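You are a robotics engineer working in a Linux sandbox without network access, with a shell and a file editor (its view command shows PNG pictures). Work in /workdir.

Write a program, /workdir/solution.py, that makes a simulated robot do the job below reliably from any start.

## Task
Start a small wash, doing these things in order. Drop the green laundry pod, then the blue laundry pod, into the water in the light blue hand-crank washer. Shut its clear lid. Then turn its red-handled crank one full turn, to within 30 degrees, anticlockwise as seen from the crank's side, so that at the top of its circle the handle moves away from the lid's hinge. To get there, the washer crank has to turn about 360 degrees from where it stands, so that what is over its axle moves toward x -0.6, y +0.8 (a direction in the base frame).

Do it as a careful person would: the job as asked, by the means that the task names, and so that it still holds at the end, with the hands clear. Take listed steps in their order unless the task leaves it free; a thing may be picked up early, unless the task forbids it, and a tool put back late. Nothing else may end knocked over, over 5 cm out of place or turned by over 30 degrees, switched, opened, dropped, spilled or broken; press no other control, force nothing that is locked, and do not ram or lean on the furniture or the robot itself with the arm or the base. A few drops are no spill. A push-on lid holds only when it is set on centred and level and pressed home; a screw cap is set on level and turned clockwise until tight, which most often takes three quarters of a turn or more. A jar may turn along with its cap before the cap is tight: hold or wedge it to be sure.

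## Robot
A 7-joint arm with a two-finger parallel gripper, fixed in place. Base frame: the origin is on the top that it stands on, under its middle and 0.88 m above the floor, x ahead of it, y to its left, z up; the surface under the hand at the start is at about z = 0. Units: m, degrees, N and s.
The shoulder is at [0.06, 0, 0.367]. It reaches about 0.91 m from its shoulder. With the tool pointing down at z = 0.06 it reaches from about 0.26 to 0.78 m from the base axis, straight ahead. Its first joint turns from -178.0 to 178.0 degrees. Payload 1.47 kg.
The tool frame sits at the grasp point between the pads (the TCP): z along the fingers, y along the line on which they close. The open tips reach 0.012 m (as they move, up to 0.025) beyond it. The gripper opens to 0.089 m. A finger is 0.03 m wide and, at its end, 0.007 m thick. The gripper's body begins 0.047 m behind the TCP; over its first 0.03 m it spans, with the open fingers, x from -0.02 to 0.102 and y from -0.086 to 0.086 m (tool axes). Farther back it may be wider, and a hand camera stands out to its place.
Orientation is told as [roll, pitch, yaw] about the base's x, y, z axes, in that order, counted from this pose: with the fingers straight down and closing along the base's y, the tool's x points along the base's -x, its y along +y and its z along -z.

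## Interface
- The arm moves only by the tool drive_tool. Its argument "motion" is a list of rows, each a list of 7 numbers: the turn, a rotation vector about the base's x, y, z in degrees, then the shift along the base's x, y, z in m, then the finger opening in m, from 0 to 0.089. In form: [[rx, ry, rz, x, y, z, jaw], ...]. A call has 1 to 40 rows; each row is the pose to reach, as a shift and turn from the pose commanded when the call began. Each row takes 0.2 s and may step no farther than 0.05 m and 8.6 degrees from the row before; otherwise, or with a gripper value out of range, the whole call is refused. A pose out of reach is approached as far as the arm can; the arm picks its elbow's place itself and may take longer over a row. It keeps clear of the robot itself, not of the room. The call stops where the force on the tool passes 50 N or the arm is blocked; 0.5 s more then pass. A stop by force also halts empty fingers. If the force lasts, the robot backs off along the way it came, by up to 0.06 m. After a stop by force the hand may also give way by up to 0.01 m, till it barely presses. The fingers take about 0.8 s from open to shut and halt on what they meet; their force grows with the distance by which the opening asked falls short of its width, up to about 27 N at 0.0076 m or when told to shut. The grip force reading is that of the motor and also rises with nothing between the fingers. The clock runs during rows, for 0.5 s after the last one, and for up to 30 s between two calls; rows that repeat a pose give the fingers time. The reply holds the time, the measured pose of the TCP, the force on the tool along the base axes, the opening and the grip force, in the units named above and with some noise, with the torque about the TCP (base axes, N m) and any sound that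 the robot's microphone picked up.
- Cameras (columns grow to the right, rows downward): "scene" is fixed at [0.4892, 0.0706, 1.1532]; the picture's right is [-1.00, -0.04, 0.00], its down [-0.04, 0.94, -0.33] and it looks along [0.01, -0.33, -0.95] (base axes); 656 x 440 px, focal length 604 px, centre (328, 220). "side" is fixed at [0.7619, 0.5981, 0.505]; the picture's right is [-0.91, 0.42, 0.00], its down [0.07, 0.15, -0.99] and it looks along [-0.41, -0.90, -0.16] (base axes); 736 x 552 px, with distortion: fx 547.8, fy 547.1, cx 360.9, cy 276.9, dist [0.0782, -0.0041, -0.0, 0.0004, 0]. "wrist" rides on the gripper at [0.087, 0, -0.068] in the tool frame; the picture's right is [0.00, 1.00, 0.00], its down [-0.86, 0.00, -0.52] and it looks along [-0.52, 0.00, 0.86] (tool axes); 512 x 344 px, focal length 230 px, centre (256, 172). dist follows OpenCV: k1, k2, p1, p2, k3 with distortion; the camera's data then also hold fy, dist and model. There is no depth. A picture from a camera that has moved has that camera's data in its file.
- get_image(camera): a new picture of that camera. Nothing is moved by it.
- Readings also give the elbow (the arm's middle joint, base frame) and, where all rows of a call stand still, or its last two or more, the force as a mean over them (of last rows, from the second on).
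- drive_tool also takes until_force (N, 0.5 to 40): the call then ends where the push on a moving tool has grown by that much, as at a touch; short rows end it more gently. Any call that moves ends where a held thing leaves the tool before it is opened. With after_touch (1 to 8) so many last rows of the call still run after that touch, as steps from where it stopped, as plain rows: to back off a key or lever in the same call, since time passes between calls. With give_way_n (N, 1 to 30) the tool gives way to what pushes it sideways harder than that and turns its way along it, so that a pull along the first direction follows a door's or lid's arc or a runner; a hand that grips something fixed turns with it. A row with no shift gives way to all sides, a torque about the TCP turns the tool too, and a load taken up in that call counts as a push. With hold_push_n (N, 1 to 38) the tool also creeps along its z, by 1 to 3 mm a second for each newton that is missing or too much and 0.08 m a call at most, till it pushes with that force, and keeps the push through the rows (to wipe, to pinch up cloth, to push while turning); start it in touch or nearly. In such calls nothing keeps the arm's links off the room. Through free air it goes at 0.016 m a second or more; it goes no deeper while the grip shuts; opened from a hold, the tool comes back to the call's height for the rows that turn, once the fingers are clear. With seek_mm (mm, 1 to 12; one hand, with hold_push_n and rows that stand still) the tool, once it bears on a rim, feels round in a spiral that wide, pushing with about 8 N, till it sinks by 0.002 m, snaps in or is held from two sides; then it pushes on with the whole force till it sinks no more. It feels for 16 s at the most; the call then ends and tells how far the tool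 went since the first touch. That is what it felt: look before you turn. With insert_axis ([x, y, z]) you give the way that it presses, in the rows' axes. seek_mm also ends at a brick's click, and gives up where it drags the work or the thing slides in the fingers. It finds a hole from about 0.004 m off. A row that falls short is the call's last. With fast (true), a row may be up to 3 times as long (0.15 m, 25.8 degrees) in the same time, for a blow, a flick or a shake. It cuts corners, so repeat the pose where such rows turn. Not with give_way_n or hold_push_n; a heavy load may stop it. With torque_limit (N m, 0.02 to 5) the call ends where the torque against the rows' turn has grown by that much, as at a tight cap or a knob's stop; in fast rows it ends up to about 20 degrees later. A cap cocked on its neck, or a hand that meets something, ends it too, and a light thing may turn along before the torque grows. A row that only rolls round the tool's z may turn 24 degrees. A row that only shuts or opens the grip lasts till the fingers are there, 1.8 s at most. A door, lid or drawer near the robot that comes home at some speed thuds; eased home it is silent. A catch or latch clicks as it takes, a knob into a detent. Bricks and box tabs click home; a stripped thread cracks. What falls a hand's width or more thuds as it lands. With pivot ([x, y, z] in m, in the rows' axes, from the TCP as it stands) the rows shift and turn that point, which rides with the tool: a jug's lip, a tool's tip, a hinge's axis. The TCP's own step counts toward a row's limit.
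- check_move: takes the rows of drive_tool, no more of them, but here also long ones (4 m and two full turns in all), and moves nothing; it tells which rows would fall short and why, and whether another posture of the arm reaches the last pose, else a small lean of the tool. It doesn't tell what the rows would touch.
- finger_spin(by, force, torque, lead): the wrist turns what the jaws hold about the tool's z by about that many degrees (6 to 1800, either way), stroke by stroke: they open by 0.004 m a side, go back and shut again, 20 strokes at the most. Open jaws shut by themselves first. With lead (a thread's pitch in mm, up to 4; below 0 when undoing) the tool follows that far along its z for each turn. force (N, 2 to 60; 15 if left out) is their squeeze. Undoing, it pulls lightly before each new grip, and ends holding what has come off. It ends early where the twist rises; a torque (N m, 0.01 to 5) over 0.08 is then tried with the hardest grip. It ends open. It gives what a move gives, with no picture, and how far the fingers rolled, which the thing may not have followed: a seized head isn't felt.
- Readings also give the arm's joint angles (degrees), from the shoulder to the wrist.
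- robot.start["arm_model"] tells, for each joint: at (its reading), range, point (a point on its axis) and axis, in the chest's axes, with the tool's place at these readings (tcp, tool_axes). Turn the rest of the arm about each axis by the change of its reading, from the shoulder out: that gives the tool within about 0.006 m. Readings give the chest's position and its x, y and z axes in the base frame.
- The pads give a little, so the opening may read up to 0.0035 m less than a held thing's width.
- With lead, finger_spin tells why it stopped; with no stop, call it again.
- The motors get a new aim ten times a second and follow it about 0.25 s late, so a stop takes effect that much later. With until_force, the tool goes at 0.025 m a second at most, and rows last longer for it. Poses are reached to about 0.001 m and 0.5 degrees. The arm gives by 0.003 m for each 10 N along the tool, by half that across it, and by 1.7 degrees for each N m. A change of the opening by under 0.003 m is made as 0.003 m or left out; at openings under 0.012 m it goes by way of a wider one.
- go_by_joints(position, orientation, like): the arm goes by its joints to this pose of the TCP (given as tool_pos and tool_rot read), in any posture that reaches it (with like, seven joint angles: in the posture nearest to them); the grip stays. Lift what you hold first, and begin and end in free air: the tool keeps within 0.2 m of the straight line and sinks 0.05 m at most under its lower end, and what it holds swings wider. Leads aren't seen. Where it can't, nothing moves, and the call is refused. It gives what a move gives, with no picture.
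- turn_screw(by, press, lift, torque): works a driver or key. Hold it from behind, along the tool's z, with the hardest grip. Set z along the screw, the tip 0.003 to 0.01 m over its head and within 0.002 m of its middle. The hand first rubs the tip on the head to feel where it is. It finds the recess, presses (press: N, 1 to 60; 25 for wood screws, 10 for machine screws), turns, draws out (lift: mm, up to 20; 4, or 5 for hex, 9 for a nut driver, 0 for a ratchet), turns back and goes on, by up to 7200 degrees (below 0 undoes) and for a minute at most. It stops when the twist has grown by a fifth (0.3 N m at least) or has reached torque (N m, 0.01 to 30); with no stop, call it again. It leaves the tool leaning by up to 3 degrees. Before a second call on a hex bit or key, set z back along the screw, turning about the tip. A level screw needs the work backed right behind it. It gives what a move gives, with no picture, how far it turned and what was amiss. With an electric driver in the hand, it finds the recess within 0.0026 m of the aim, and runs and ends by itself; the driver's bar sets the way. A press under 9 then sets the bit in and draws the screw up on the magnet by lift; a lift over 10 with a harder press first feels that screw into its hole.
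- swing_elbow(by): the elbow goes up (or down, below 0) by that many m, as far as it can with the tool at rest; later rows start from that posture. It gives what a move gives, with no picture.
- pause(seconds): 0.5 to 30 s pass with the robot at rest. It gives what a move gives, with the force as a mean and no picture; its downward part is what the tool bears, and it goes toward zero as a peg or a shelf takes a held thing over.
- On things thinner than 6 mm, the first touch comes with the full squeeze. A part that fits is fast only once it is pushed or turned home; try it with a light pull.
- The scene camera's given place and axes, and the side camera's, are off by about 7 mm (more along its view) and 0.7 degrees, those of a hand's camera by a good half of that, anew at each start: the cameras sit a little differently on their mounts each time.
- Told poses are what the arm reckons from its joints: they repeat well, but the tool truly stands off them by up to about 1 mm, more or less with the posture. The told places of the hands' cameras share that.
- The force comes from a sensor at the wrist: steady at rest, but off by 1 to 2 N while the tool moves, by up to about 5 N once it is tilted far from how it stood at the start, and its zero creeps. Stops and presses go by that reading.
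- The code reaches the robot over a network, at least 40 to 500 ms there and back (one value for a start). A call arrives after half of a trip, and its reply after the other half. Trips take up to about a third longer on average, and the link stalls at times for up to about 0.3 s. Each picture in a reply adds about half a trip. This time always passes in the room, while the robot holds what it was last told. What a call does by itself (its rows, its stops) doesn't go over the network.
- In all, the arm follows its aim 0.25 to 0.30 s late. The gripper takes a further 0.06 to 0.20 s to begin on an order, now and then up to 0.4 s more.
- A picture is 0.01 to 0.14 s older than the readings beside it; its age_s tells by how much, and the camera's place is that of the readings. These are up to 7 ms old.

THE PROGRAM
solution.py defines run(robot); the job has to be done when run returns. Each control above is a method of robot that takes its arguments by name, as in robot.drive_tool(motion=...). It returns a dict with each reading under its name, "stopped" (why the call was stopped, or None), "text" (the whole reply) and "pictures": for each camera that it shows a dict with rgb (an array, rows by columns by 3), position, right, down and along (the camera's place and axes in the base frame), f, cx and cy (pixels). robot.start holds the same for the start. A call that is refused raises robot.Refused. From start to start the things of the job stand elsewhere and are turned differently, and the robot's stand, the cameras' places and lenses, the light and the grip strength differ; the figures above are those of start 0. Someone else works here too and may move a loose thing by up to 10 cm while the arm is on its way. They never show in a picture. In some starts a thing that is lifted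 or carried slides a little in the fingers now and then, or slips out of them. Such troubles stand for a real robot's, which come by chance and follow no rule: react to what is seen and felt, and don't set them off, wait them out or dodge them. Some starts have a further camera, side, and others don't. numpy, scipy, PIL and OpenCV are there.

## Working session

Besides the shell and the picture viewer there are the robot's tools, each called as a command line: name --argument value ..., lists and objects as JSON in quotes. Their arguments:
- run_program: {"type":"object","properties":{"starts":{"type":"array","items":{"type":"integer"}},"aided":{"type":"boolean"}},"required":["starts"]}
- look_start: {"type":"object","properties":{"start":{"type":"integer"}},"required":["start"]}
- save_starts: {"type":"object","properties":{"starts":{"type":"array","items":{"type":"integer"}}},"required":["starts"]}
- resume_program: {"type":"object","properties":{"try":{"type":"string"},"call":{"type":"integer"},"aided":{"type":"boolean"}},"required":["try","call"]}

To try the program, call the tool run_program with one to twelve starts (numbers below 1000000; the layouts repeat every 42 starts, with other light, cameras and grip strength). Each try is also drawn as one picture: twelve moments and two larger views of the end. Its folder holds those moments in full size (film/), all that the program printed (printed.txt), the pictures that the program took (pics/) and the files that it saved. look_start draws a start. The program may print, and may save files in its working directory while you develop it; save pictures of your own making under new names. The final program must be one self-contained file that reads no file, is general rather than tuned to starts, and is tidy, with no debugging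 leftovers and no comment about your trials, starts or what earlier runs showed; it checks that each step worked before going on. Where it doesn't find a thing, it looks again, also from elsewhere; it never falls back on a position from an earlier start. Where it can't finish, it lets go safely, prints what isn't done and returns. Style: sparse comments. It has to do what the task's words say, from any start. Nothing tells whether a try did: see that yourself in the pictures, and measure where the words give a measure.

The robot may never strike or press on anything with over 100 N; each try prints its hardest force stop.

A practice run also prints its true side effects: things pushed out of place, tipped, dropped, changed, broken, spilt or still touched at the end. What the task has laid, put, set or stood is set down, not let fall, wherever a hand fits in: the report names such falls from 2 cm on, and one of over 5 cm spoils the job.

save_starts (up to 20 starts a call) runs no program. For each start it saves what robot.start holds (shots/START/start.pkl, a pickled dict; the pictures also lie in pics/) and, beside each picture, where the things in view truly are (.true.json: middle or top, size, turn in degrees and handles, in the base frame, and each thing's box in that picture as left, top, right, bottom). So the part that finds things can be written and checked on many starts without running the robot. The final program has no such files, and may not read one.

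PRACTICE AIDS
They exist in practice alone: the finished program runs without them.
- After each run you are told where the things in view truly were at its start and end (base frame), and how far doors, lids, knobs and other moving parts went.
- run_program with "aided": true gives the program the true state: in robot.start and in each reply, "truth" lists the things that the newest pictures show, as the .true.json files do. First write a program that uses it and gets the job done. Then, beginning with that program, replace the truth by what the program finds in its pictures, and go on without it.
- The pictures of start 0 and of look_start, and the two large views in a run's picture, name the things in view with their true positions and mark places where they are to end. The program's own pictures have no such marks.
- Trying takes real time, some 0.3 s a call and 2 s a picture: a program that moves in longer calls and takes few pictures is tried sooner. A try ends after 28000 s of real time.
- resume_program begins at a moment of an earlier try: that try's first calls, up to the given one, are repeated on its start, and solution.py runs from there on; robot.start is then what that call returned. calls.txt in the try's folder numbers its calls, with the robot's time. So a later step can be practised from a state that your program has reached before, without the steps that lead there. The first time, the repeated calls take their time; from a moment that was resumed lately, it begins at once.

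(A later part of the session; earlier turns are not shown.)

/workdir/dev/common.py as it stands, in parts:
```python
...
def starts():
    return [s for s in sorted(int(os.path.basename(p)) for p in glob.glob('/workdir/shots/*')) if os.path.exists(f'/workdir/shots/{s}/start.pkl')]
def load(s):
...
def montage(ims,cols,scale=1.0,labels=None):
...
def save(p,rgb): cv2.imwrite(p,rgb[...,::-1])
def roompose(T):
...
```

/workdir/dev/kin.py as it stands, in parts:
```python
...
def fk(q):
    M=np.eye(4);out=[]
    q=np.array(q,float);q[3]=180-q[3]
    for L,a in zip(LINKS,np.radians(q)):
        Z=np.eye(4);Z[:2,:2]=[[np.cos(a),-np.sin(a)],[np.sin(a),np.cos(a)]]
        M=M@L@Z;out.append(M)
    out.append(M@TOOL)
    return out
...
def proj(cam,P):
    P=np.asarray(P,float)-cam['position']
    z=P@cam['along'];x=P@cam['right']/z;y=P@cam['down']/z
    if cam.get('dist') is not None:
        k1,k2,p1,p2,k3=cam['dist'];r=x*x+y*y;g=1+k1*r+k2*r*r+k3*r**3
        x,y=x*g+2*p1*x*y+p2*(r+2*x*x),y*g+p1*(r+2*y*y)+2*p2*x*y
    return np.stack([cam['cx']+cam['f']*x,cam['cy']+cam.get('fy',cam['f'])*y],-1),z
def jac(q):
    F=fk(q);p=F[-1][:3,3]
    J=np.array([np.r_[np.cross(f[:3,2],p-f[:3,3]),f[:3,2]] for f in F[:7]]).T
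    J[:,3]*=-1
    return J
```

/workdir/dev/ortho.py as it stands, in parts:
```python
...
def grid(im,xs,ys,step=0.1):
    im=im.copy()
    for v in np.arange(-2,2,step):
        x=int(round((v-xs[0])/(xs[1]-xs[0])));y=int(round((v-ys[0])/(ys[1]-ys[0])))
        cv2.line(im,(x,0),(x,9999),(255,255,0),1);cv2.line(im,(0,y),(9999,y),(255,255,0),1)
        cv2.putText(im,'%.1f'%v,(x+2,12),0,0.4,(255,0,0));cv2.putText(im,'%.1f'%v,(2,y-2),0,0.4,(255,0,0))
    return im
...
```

run_program --starts '[29]' --aided true

```text
start 29: the program ran to its end; ended at 72 s after 55 calls; force stops 0; side effects: none; picture: runs/008_start29/film.png
truly, at the start (base frame, m): laundry pod middle [0.277, 0.078, 0.009], turned -139.0 degrees; hand-crank washer middle [0.694, -0.032, 0.109], turned -167.0 degrees; laundry pod middle [0.5, 0.091, 0.009], turned 120.0 degrees; hand-crank washer lid middle [0.713, -0.11, 0.333], turned to 74.7 degrees (shut 0.0, open 100.0); washer crank middle [0.535, -0.057, 0.201], turned to -0.0 degrees (shut 0.0, open 360.0)
truly, at the end (base frame, m): laundry pod middle [0.277, 0.078, 0.009], turned -139.0 degrees; hand-crank washer middle [0.7, -0.046, 0.109], turned -157.0 degrees; laundry pod middle [0.5, 0.091, 0.009], turned 120.0 degrees; hand-crank washer lid middle [0.699, -0.036, 0.218], turned to -0.0 degrees (shut 0.0, open 100.0); washer crank middle [0.567, -0.142, 0.173], turned to -63.4 degrees (shut 0.0, open 360.0); dryer sheet box middle [0.722, -0.305, 0.635], turned -179.0 degrees
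truly, parts that move: hand-crank washer lid turns from 0 (shut) to 100 (open) degrees: 74.7 at the start, -0 to 74.7 on the way, -0 at the end; washer crank turns from 0 (shut) to 360 (open) degrees: -0 at the start, -63.4 to -0 on the way, -63.4 at the end; spin dryer lid turns from 0 (shut) to 100 (open) degrees: -0 at the start, -0 to -0 on the way, -0 at the end; top centre laundry drawer slides from 0 (shut) to 420 (open) mm: 0 at the start, 0 to 0 on the way, 0 at the end; detergent dispenser pump slides from 0 (shut) to 14 (open) mm: -0 at the start, -0 to -0 on the way, -0 at the end
nk60 44.7 None [0.5135, -0.0077, 0.2379] [7.2, -22.7, -18.0] F [0.1, -0.5, 0.0] [0.07, 0.03, 0.03] 0.0 18.2 [56.7, -11.7, -61.8, 148.7, -30.4, 14.9, -142.3] [-0.0, -0.0, 0.0] []
crank90 46.7 None [0.5116, 0.0021, 0.201] [7.4, -22.7, -17.9] F [0.2, -0.1, 0.0] [0.03, 0.05, 0.02] 0.0 18.5 [74.2, -1.0, -74.8, 151.7, -4.5, 4.8, -160.0] [-0.0, -0.0, 0.0] []
crank120 49.4 None [0.5136, -0.0077, 0.1625] [7.2, -22.8, -17.9] F [0.4, 1.1, 0.5] [-0.04, 0.08, -0.01] 0.0 18.6 [1.4, 7.7, 0.4, 151.3, 14.2, -2.9, -176.1] [-0.0, -3.4, 0.0] []
crank150 51.2 None [0.5198, -0.0341, 0.1354] [7.3, -22.8, -17.9] F [0.3, -0.4, 0.0] [0.07, 0.05, 0.03] 0.0 18.2 [-15.7, 14.4, 12.3, 149.6, 8.3, -7.7, -176.5] [-0.0, -21.4, 0.0, -0.0] []
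crank180 53.0 None [0.5259, -0.0691, 0.1222] [7.3, -23.0, -18.2] F [-1.7, 4.0, -4.7] [-0.05, -0.21, -0.21] 0.0 17.9 [-25.3, 18.7, 15.4, 147.3, 1.2, -9.0, -176.2] [-0.0, -48.1, 0.0, -0.0] []
crank210 55.8 None [0.534, -0.1059, 0.1328] [7.4, -22.8, -18.3] F [-2.4, 3.4, -4.1] [0.05, -0.17, -0.18] 0.0 18.6 [-39.2, 19.3, 21.7, 144.0, -13.0, -4.7, -170.1] [-0.0, -56.7, 0.0, -0.0] []
crank240 57.6 None [0.5401, -0.1347, 0.1613] [7.3, -22.7, -18.3] F [-4.3, 1.5, -1.7] [0.04, -0.12, -0.17] 0.0 18.8 [-58.6, 18.4, 37.0, 140.9, -22.1, 2.6, -166.4] [-0.0, -61.8, 0.0, -0.0] []
crank270 59.4 None [0.5442, -0.1427, 0.1993] [7.2, -22.6, -17.8] F [-0.9, 1.7, -1.9] [0.13, 0.14, 0.07] 0.0 18.4 [-79.0, 17.3, 57.5, 139.0, -23.9, 10.8, -166.5] [-0.0, -62.2, 0.0, -0.0] []
crank300 62.1 None [0.5422, -0.1346, 0.2376] [7.2, -22.8, -18.0] F [0.6, -0.3, -0.1] [0.04, 0.08, 0.01] 0.0 18.2 [-99.8, 17.0, 80.2, 138.8, -26.0, 17.4, -163.3] [-0.0, -63.4, 0.0, -0.0] []
crank330 64.0 None [0.536, -0.1077, 0.2655] [7.2, -22.8, -18.0] F [0.4, -0.3, 0.5] [0.04, 0.09, 0.03] 0.0 18.2 [-114.2, 20.5, 98.4, 139.7, -33.2, 23.4, -154.5] [-0.0, -63.4, -0.0, 0.0] []
crank360 65.8 None [0.5282, -0.0709, 0.2752] [7.2, -22.8, -17.9] F [0.2, -0.5, 0.0] [0.08, 0.04, 0.04] 0.0 18.2 [-120.1, 21.5, 108.9, 142.0, -35.9, 25.3, -147.6] [-0.0, -63.4, -0.0, 0.0] []
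mv 68.5 None [0.5283, -0.071, 0.2751] [7.2, -22.8, -17.9] F [0.4, -0.7, 0.0] [0.1, 0.07, 0.05] 0.06 0.1 [-120.0, 21.5, 108.8, 142.0, -35.8, 25.4, -147.7] [-0.0, -63.4, 0.0] []
mv 71.9 stopped in row 4: the arm was blocked (forearm on something outside); the commanded pose is now the measured one [0.5005, -0.0719, 0.3453] [5.8, -22.7, -16.8] F [0.3, -0.5, 0.1] [0.07, 0.05, 0.04] 0.06 0.0 [-134.6, 32.7, 128.2, 140.5, -36.3, 41.6, -147.7] [-0.0, -63.4] []
```

```bash
cd /workdir; R=$(ls -d runs/* | tail -1); head -22 $R/printed.txt | cut -c1-260 | sed 's/\] \[[^]]*\] F/] F/'
```

```text
go 3.1 None [0.7223, -0.1488, 0.4998] F [0.0, -0.2, 0.1] [0.02, 0.03, 0.02] 0.0888 0.0 [-16.8, 20.7, -0.3, 72.7, 17.0, 60.4, -34.9] [74.7, -0.0] []
mv 5.2 None [0.7223, -0.1484, 0.43] F [0.2, -0.5, 0.1] [0.07, 0.04, 0.05] 0.0 19.8 [-16.7, 19.7, 0.3, 85.4, 19.3, 48.9, -38.5] [74.7, -0.0, -0.0] []
lid78 7.7 None [0.7021, -0.1182, 0.4428] F [0.6, -0.2, -0.2] [0.04, 0.07, 0.03] 0.0 19.6 [-14.6, 13.7, 0.7, 91.8, 18.0, 47.7, -35.7] [74.7, -0.0] []
lid72 9.1 None [0.6977, -0.0973, 0.4379] F [0.1, -0.3, 0.2] [0.03, 0.05, 0.03] 0.0 20.0 [-13.1, 11.8, 1.2, 95.2, 17.2, 45.7, -33.7] [72.9, -0.0] []
lid66 10.5 None [0.6932, -0.0777, 0.4304] F [0.2, -0.3, -0.1] [0.04, 0.03, 0.03] 0.0 20.0 [-11.6, 10.4, 1.8, 98.4, 16.2, 43.5, -31.6] [44.2, -0.0] []
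lid60 12.0 None [0.6885, -0.0581, 0.4208] F [0.0, -0.2, 0.1] [0.03, 0.03, 0.02] 0.0 19.8 [-10.2, 9.1, 2.4, 101.8, 15.5, 40.9, -29.7] [-0.0, -0.0] ['heard: click']
lid54 13.4 None [0.6843, -0.0392, 0.4103] F [0.0, -0.2, -0.3] [0.04, -0.01, 0.02] 0.0 20.0 [-8.8, 8.1, 3.1, 104.9, 14.6, 38.3, -27.7] [-0.0, -0.0] []
lid48 14.8 None [0.6804, -0.0215, 0.397] F [0.0, -0.4, 0.2] [0.05, 0.04, 0.04] 0.0 20.3 [-7.5, 7.5, 3.7, 107.9, 13.9, 35.5, -25.8] [-0.0, -0.0] []
lid42 16.3 None [0.6771, -0.0055, 0.382] F [0.1, 0.0, -0.3] [0.01, 0.0, 0.0] 0.0 20.0 [-6.2, 7.4, 4.3, 110.6, 13.1, 32.5, -24.0] [-0.0, -0.0] []
lid36 17.7 None [0.6736, 0.0097, 0.3656] F [-0.1, -0.3, 0.1] [0.03, 0.01, 0.02] 0.0 19.9 [-5.0, 7.7, 4.9, 113.2, 12.4, 29.5, -22.3] [-0.0, -0.0] []
lid30 19.1 None [0.6703, 0.0224, 0.3482] F [0.0, -0.5, -0.2] [0.07, -0.01, 0.04] 0.0 19.7 [-4.0, 8.2, 5.3, 115.6, 11.9, 26.3, -20.8] [-0.0, -0.0] []
lid24 20.6 None [0.6678, 0.0337, 0.3284] F [0.3, -0.2, 0.1] [0.03, 0.06, 0.03] 0.0 19.8 [-3.0, 9.3, 5.7, 117.8, 11.4, 22.9, -19.6] [-0.0, -0.0] []
lid18 22.0 None [0.666, 0.0427, 0.3092] F [0.1, -0.2, 0.1] [0.02, 0.04, 0.02] 0.0 20.1 [-2.2, 10.6, 6.0, 119.5, 11.1, 19.6, -18.7] [-0.0, -0.0] []
lid12 23.4 None [0.6644, 0.0506, 0.2891] F [0.1, -0.2, 0.4] [0.03, 0.06, 0.02] 0.0 20.0 [-1.4, 12.4, 6.2, 121.0, 10.9, 16.3, -17.9] [-0.0, -0.0] []
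lid6 24.8 None [0.663, 0.0557, 0.2677] F [0.3, -0.4, 0.0] [0.06, 0.07, 0.04] 0.0 20.2 [-1.0, 14.5, 6.5, 122.2, 11.0, 13.0, -17.8] [-0.0, -0.0] []
lid0 26.2 None [0.6635, 0.0583, 0.2518] F [-1.5, -1.1, 7.5] [0.03, 0.08, 0.03] 0.0 20.3 [-0.8, 16.3, 6.8, 123.0, 11.2, 9.9, -17.9] [-0.0, -0.0] []
mv 27.9 stopped in row 4: the force on the tool changed by as much as was asked; the commanded pose now lies on the row's line, as far along as the tool got [0.6632, 0.0584, 0.2521] F [-0.9, -0.5, 1.5] [0.07, 0.06, 0.04] 0.0 20.3 [-0.6, 16.
mv 30.7 None [0.6624, 0.0589, 0.332] F [0.1, -0.4, 0.0] [0.06, 0.02, 0.03] 0.0888 0.1 [0.3, 8.2, 5.0, 118.8, 8.2, 22.4, -14.3] [-0.0, -0.0] []
go 36.4 the arm was blocked (forearm on something outside); the commanded pose is now the measured one [0.5022, -0.0765, 0.351] F [0.1, -0.2, -0.1] [0.03, 0.03, 0.01] 0.0888 0.1 [44.5, -32.8, -51.7, 139.8, -34.3, 41.5, -149.2] [-0.0, -0.0] 
mv 38.4 None [0.5283, -0.0714, 0.2749] F [0.2, -0.5, 0.2] [0.07, 0.04, 0.04] 0.06 0.1 [56.3, -18.5, -67.6, 142.5, -29.5, 23.7, -152.2] [-0.0, -0.0, 0.0] []
mv 40.5 None [0.5281, -0.071, 0.2751] F [0.1, -0.3, 0.0] [0.04, 0.03, 0.03] 0.0 18.5 [56.1, -18.6, -67.4, 142.6, -29.7, 23.6, -152.2] [-0.0, -0.0, 0.0] []
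crank30 42.8 None [0.5201, -0.0343, 0.2652] F [0.1, -0.6, 0.0] [0.08, 0.03, 0.04] 0.0 17.8 [54.3, -17.0, -61.8, 145.6, -31.6, 21.4, -145.5] [-0.0, -0.0, 0.0] []
```

```bash
cd /workdir/dev
cat > model0.py <<'E'
from kin import *
CAPS=[(-1,(0.06,0,0.11),(0.06,0,0.25),0.048),
(0,(0,0,-0.1),(0,0,0),0.048),(0,(0,-0.02,0),(0,0.03,0),0.05),
(1,(0,0,0.08),(0,-0.11,0.075),0.05),(1,(0,-0.11,0.075),(0,-0.12,0),0.05),(1,(0,-0.11,0),(0,-0.2,0),0.047),
(2,(0,0,-0.1),(0.0525,0,0),0.047),(2,(0.0525,0.025,0),(0.0525,-0.03,0),0.046),
(3,(0,0,0.078),(0.0775,-0.085,0.07),0.046),(3,(0.0775,-0.085,0.07),(0.0775,-0.09,0),0.045),(3,(0.0775,-0.09,0),(0.0775,-0.17,0),0.042),
(4,(0,0,-0.17),(0,0.02,-0.12),0.041),(4,(0,0.02,-0.12),(0,0.058,-0.055),0.04),(4,(0,0.058,-0.055),(0,0.06,0),0.04),
(5,(0,0,-0.03),(0,0,0.03),0.041),(5,(0,0,0.025),(0.076,0,0),0.043),(5,(0.076,0,0),(0.076,0.08,0),0.045)]
def spheres(q):
    F=fk(q)+[np.eye(4)];out=[]
    for l,a,b,r in CAPS:
        for t in np.linspace(0,1,5):
            p=np.array(a)*(1-t)+np.array(b)*t;out.append((l,F[l][:3,:3]@p+F[l][:3,3],r))
    return out
if __name__=='__main__':
    from common import *
    for q in ([44.5,-32.8,-51.7,139.8,-34.3,41.5,-149.2],[-134.6,32.7,128.2,140.5,-36.3,41.6,-147.7]):
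        best=min((np.hypot(max(p[1]+0.25,0),max(0.57-p[2],p[2]-0.59,0))-r,l,p.round(3).tolist()) for l,p,r in spheres(q));print(best)
    ims=[]
    for s,c,x0,y0 in ((19,'side',350,0),(27,'side',0,0),(32,'scene',250,0),(37,'scene',256,0),(33,'scene',0,40),(36,'side',336,0)):
        d,T=load(s);cam=d['pictures'][c];im=cam['rgb'].copy();m=np.zeros(im.shape[:2],np.uint8)
        for l,p,r in spheres(d['arm_model']['at']):
            uv,z=proj(cam,p);cv2.circle(m,tuple(np.round(uv).astype(int)),int(round(cam['f']*r/z)),1,-1)
        cv2.drawContours(im,cv2.findContours(m,cv2.RETR_LIST,cv2.CHAIN_APPROX_NONE)[0],-1,(255,0,0),1);ims.append(im[y0:y0+400,x0:x0+400])
    save('a.png',montage(ims,3))
E
python3 model0.py
```

```text
(np.float64(0.011662597073887192), 3, [0.02, -0.194, 0.605])
(np.float64(0.011371535355829514), 3, [0.023, -0.195, 0.605])
```

View /workdir/dev/a.png

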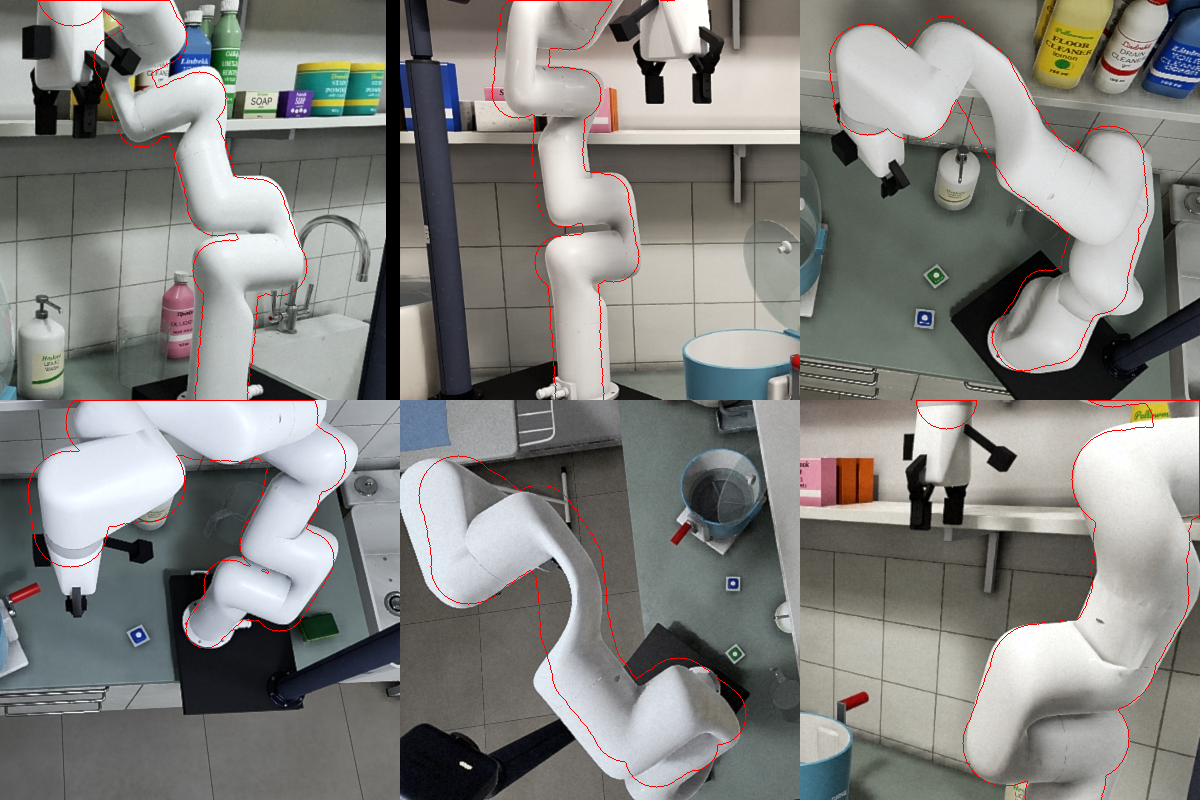

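```bash
cd /workdir/dev
cat > null2.py <<'E'
from kin import *
import pickle
L=pickle.load(open('../runs/005_start29/log.pkl','rb'))
def track(q,rows,W=np.ones(7)):
    q=np.array(q,float);M=fk(q)[-1];p0,R=M[:3,3].copy(),M[:3,:3].copy();last=np.zeros(3)
    for r in rows:
        for t in (0.5,1):
            p=p0+last+(np.array(r[3:6])-last)*t
            for i in range(3):
                M=fk(q)[-1];e=np.r_[p-M[:3,3],Rot.from_matrix(R@M[:3,:3].T).as_rotvec()];J=jac(q)
                q+=np.degrees(W*(J.T@np.linalg.solve((J*W)@J.T+1e-6*np.eye(6),e)))
        last=np.array(r[3:6])
    return q
for a,b in zip(L,L[1:]):
    if b[0] in('line','circle'): print(b[0],b[3],(np.array(b[3])-track(a[3],b[1])).round(1))
E
python3 null2.py
```

```text
circle [46.9, 0.0, -26.8, 84.9, 0.0, 95.1, -149.8] [-3.1  0.1  3.1 -0.2 -0.   0.1  0. ]
circle [44.0, -0.1, -24.0, 85.0, 0.0, 95.0, -149.8] [-2.9 -0.1  2.8  0.1  0.  -0.1 -0. ]
line [46.8, 9.9, -19.0, 73.4, 3.3, 97.3, -141.3] [-1.1  0.1  1.2 -0.  -0.1  0.1  0.1]
circle [78.8, 19.5, -58.6, 109.9, 29.5, 69.8, -59.7] [-0.7 -0.3  0.9 -0.2 -0.4 -0.1  0.2]
circle [80.6, 20.5, -60.8, 109.9, 30.7, 70.3, -60.5] [ 0.7  0.3 -0.8  0.1  0.4  0.1 -0.3]
line [78.4, 30.2, -53.4, 96.9, 37.2, 74.1, -53.3] [-0.2 -0.3  0.4  0.1 -0.4 -0.2  0.3]
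circle [10.7, 29.6, 49.0, 100.0, -39.4, 59.8, 39.5] [ 0.9 -0.8 -1.5  0.1  1.1 -0.5 -0.7]
circle [9.4, 30.5, 50.8, 100.0, -40.7, 60.3, 40.3] [-1.2  0.8  1.7  0.  -1.2  0.5  0.8]
line [29.4, 45.7, 44.1, 73.7, -44.7, 71.4, 42.4] [ 0.6 -0.5 -1.1 -0.   0.9 -0.4 -0.3]
circle [25.5, -10.4, 23.8, 90.0, 21.8, 40.1, 98.8] [ 3.6  0.  -3.1  0.5 -0.9 -0.9  0.5]
circle [21.8, -10.5, 26.9, 89.7, 23.0, 40.5, 98.1] [-0.8  0.1  0.7 -0.2  0.2  0.2 -0.1]
line [29.1, 9.6, 35.6, 70.8, -6.8, 40.1, 119.9] [-0.  -0.2 -0.2  0.5  0.2 -0.3 -0. ]
```

```bash
cd /workdir/dev
cat > o2.py <<'E'
from ortho import *
def plane(cam,fn,us,vs,pose):
    U,V=np.meshgrid(us,vs);X,Y,Z=fn(U,V);a=np.radians(pose[0])
    P=np.stack([np.cos(a)*X-np.sin(a)*Y+pose[1][0],np.sin(a)*X+np.cos(a)*Y+pose[1][1],Z],-1)
    uv,d=proj(cam,P);uv[d<0.05]=-9
    return cv2.remap(cam['rgb'],uv[...,0].astype(np.float32)-.5,uv[...,1].astype(np.float32)-.5,cv2.INTER_LINEAR)
def med(L):
    A=np.array(L);M=np.zeros(A.shape[1:],np.uint8)
    for r in range(A.shape[1]):
        B=A[:,r].astype(np.float32);B[B.sum(2)==0]=np.nan;M[r]=np.nan_to_num(np.nanmedian(B,0))
    return M
D={s:load(s) for s in starts()};I=(0,np.zeros(2))
xs=np.arange(-0.3,0.25,0.00125);ys=np.arange(0.3,-0.2,-0.00125)
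a=med([plane(d['pictures'][c],lambda u,v:(u,v,u*0+0.1),xs,ys,I) for d,T in D.values() for c in('scene',)])
a=grid(np.clip((a/255.)**0.5*255,0,255).astype(np.uint8),xs,ys)
out=[a]
xs=np.arange(-0.5,1.4,0.00125);zs=np.arange(0.7,0.35,-0.00125);R=[]
for y in (-0.49,-0.35,-0.25):
    R.append(grid(med([plane(d['pictures']['side'],lambda u,v:(u,u*0+y,v),xs,zs,roompose(T)) for d,T in D.values() if roompose(T)]),xs,zs))
save('a.png',np.vstack([np.pad(a,((0,0),(0,R[0].shape[1]-a.shape[1]),(0,0)))]+R))
E
python3 o2.py 2>/dev/null
```

```text
(no output)
```

View /workdir/dev/a.png

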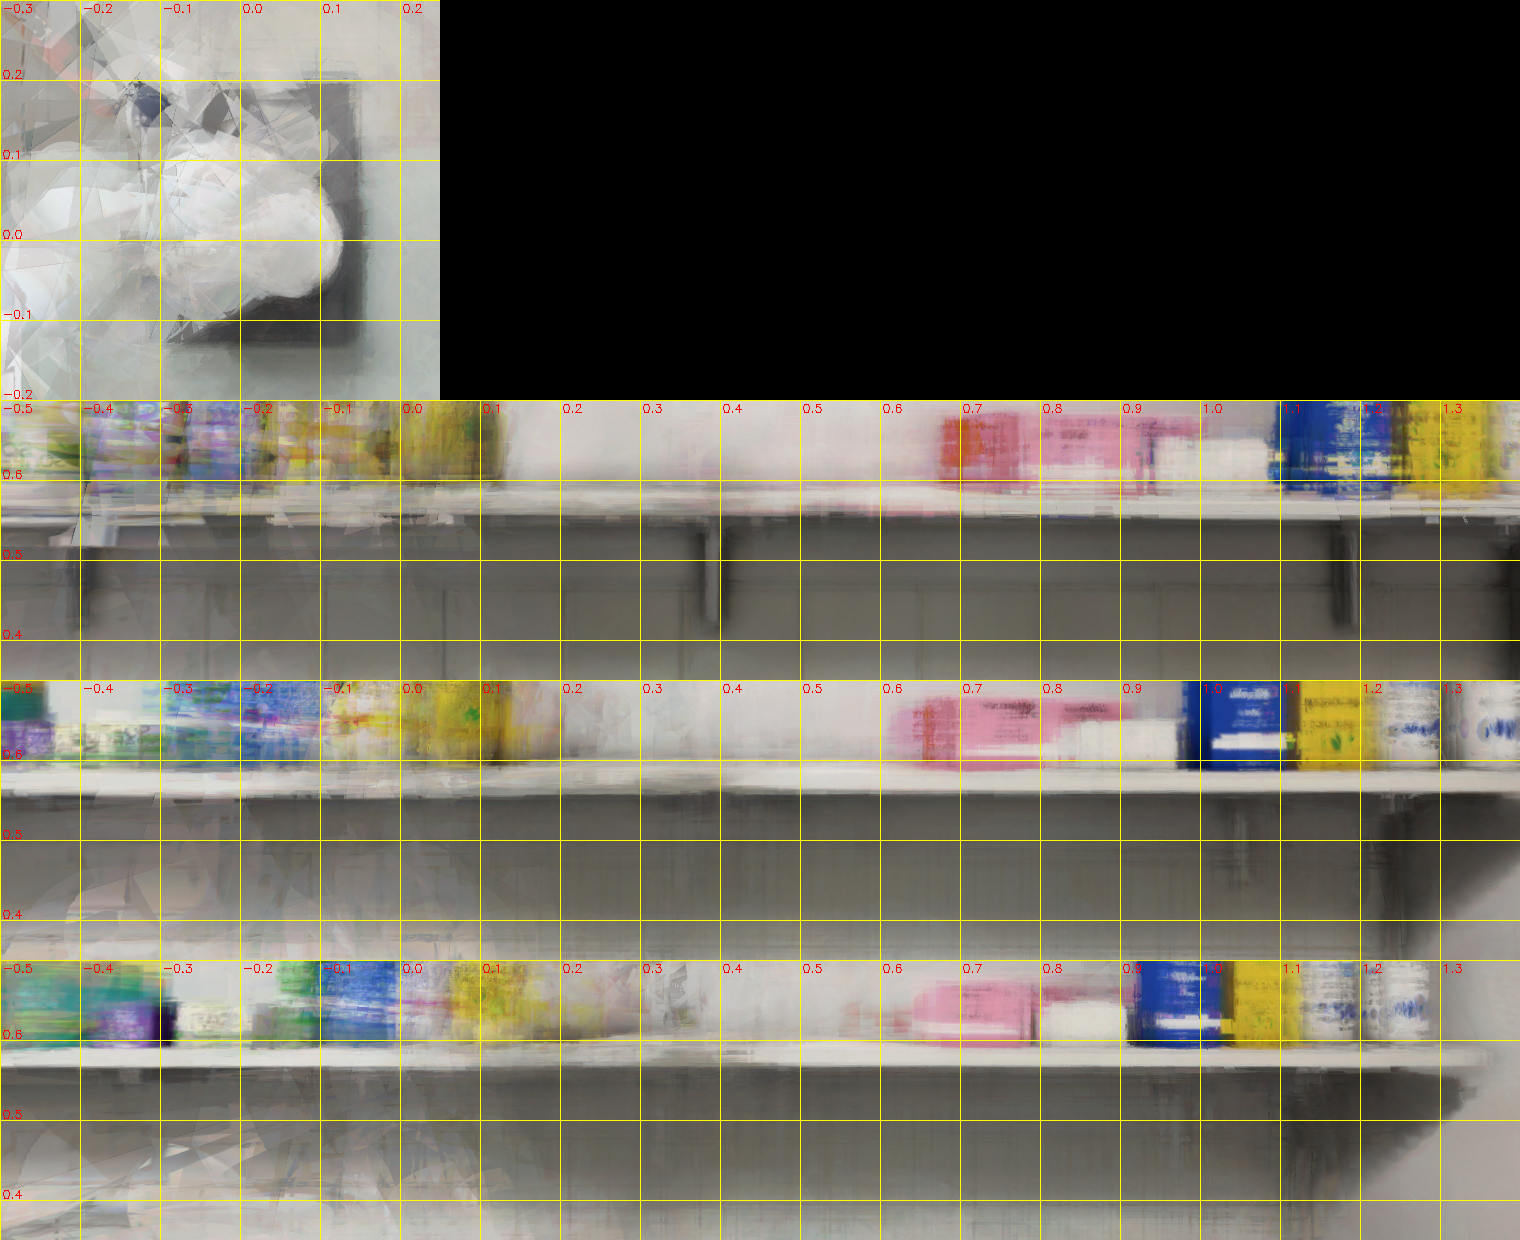

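```bash
cd /workdir/dev
cat > wov.py <<'E'
from common import *
from kin import *
def circ(c,a,b,r,n=48): t=np.linspace(0,2*np.pi,n+1)[:,None];return np.array(c)+r*(np.cos(t)*a+np.sin(t)*b)
def box(lo,hi):
    L=[]
    for ax in range(3):
        o=[i for i in range(3) if i!=ax]
        for u in (lo,hi):
            for v in (lo,hi):
                p=np.zeros((2,3));p[:,o[0]]=u[o[0]];p[:,o[1]]=v[o[1]];p[:,ax]=lo[ax],hi[ax];L.append(p)
    return L
ex,ey,ez=np.eye(3)
def model(lid):
    t=np.radians(lid);u=np.array([0,-np.cos(t),np.sin(t)]);n=np.array([0,np.sin(t),np.cos(t)]);H=np.array([0,.12,.216])
    return [circ((0,0,.214),ex,ey,.108),circ((0,0,.012),ex,ey,.092),circ((.15,0,.225),ey,ez,.011),circ((.22,0,.225),ey,ez,.011),circ(H+.12*u+.002*n,ex,u,.108),circ(H+.171*u+.026*n,ex,u,.012)]+box((-.11,-.105,0),(.135,.105,.012))+box((.108,-.025,.012),(.133,.025,.2))+box((-.025,.105,.195),(.025,.128,.222))
ims=[]
for run,ks in (('006',[7,11,12,15]),('008',[0,1])):
    P,c,X=pickle.load(open(f'../runs/{run}_start29/pics.pkl','rb'));P=[p for p in P if p[0]=='wrist']
    Rw=np.c_[X,np.cross(ez,X),ez]
    for k in ks:
        cam=P[k][1];im=cv2.resize(cam['rgb'],None,fx=2,fy=2,interpolation=cv2.INTER_CUBIC)
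        for L in model(74.7):
            uv,z=proj(cam,L@Rw.T+c)
            if z.min()>0.02: cv2.polylines(im,[np.round(uv*2).astype(np.int32)],False,(255,255,0),1)
        x0={7:0,11:250,12:400,15:300,0:150,1:150}[k];ims.append(im[:,x0:x0+760] if k not in(11,12,15) else im[150:,x0:x0+760])
save('a.png',montage([ims[i] for i in (0,1,3,4)],2))
E
python3 wov.py
```

```text
(no output)
```

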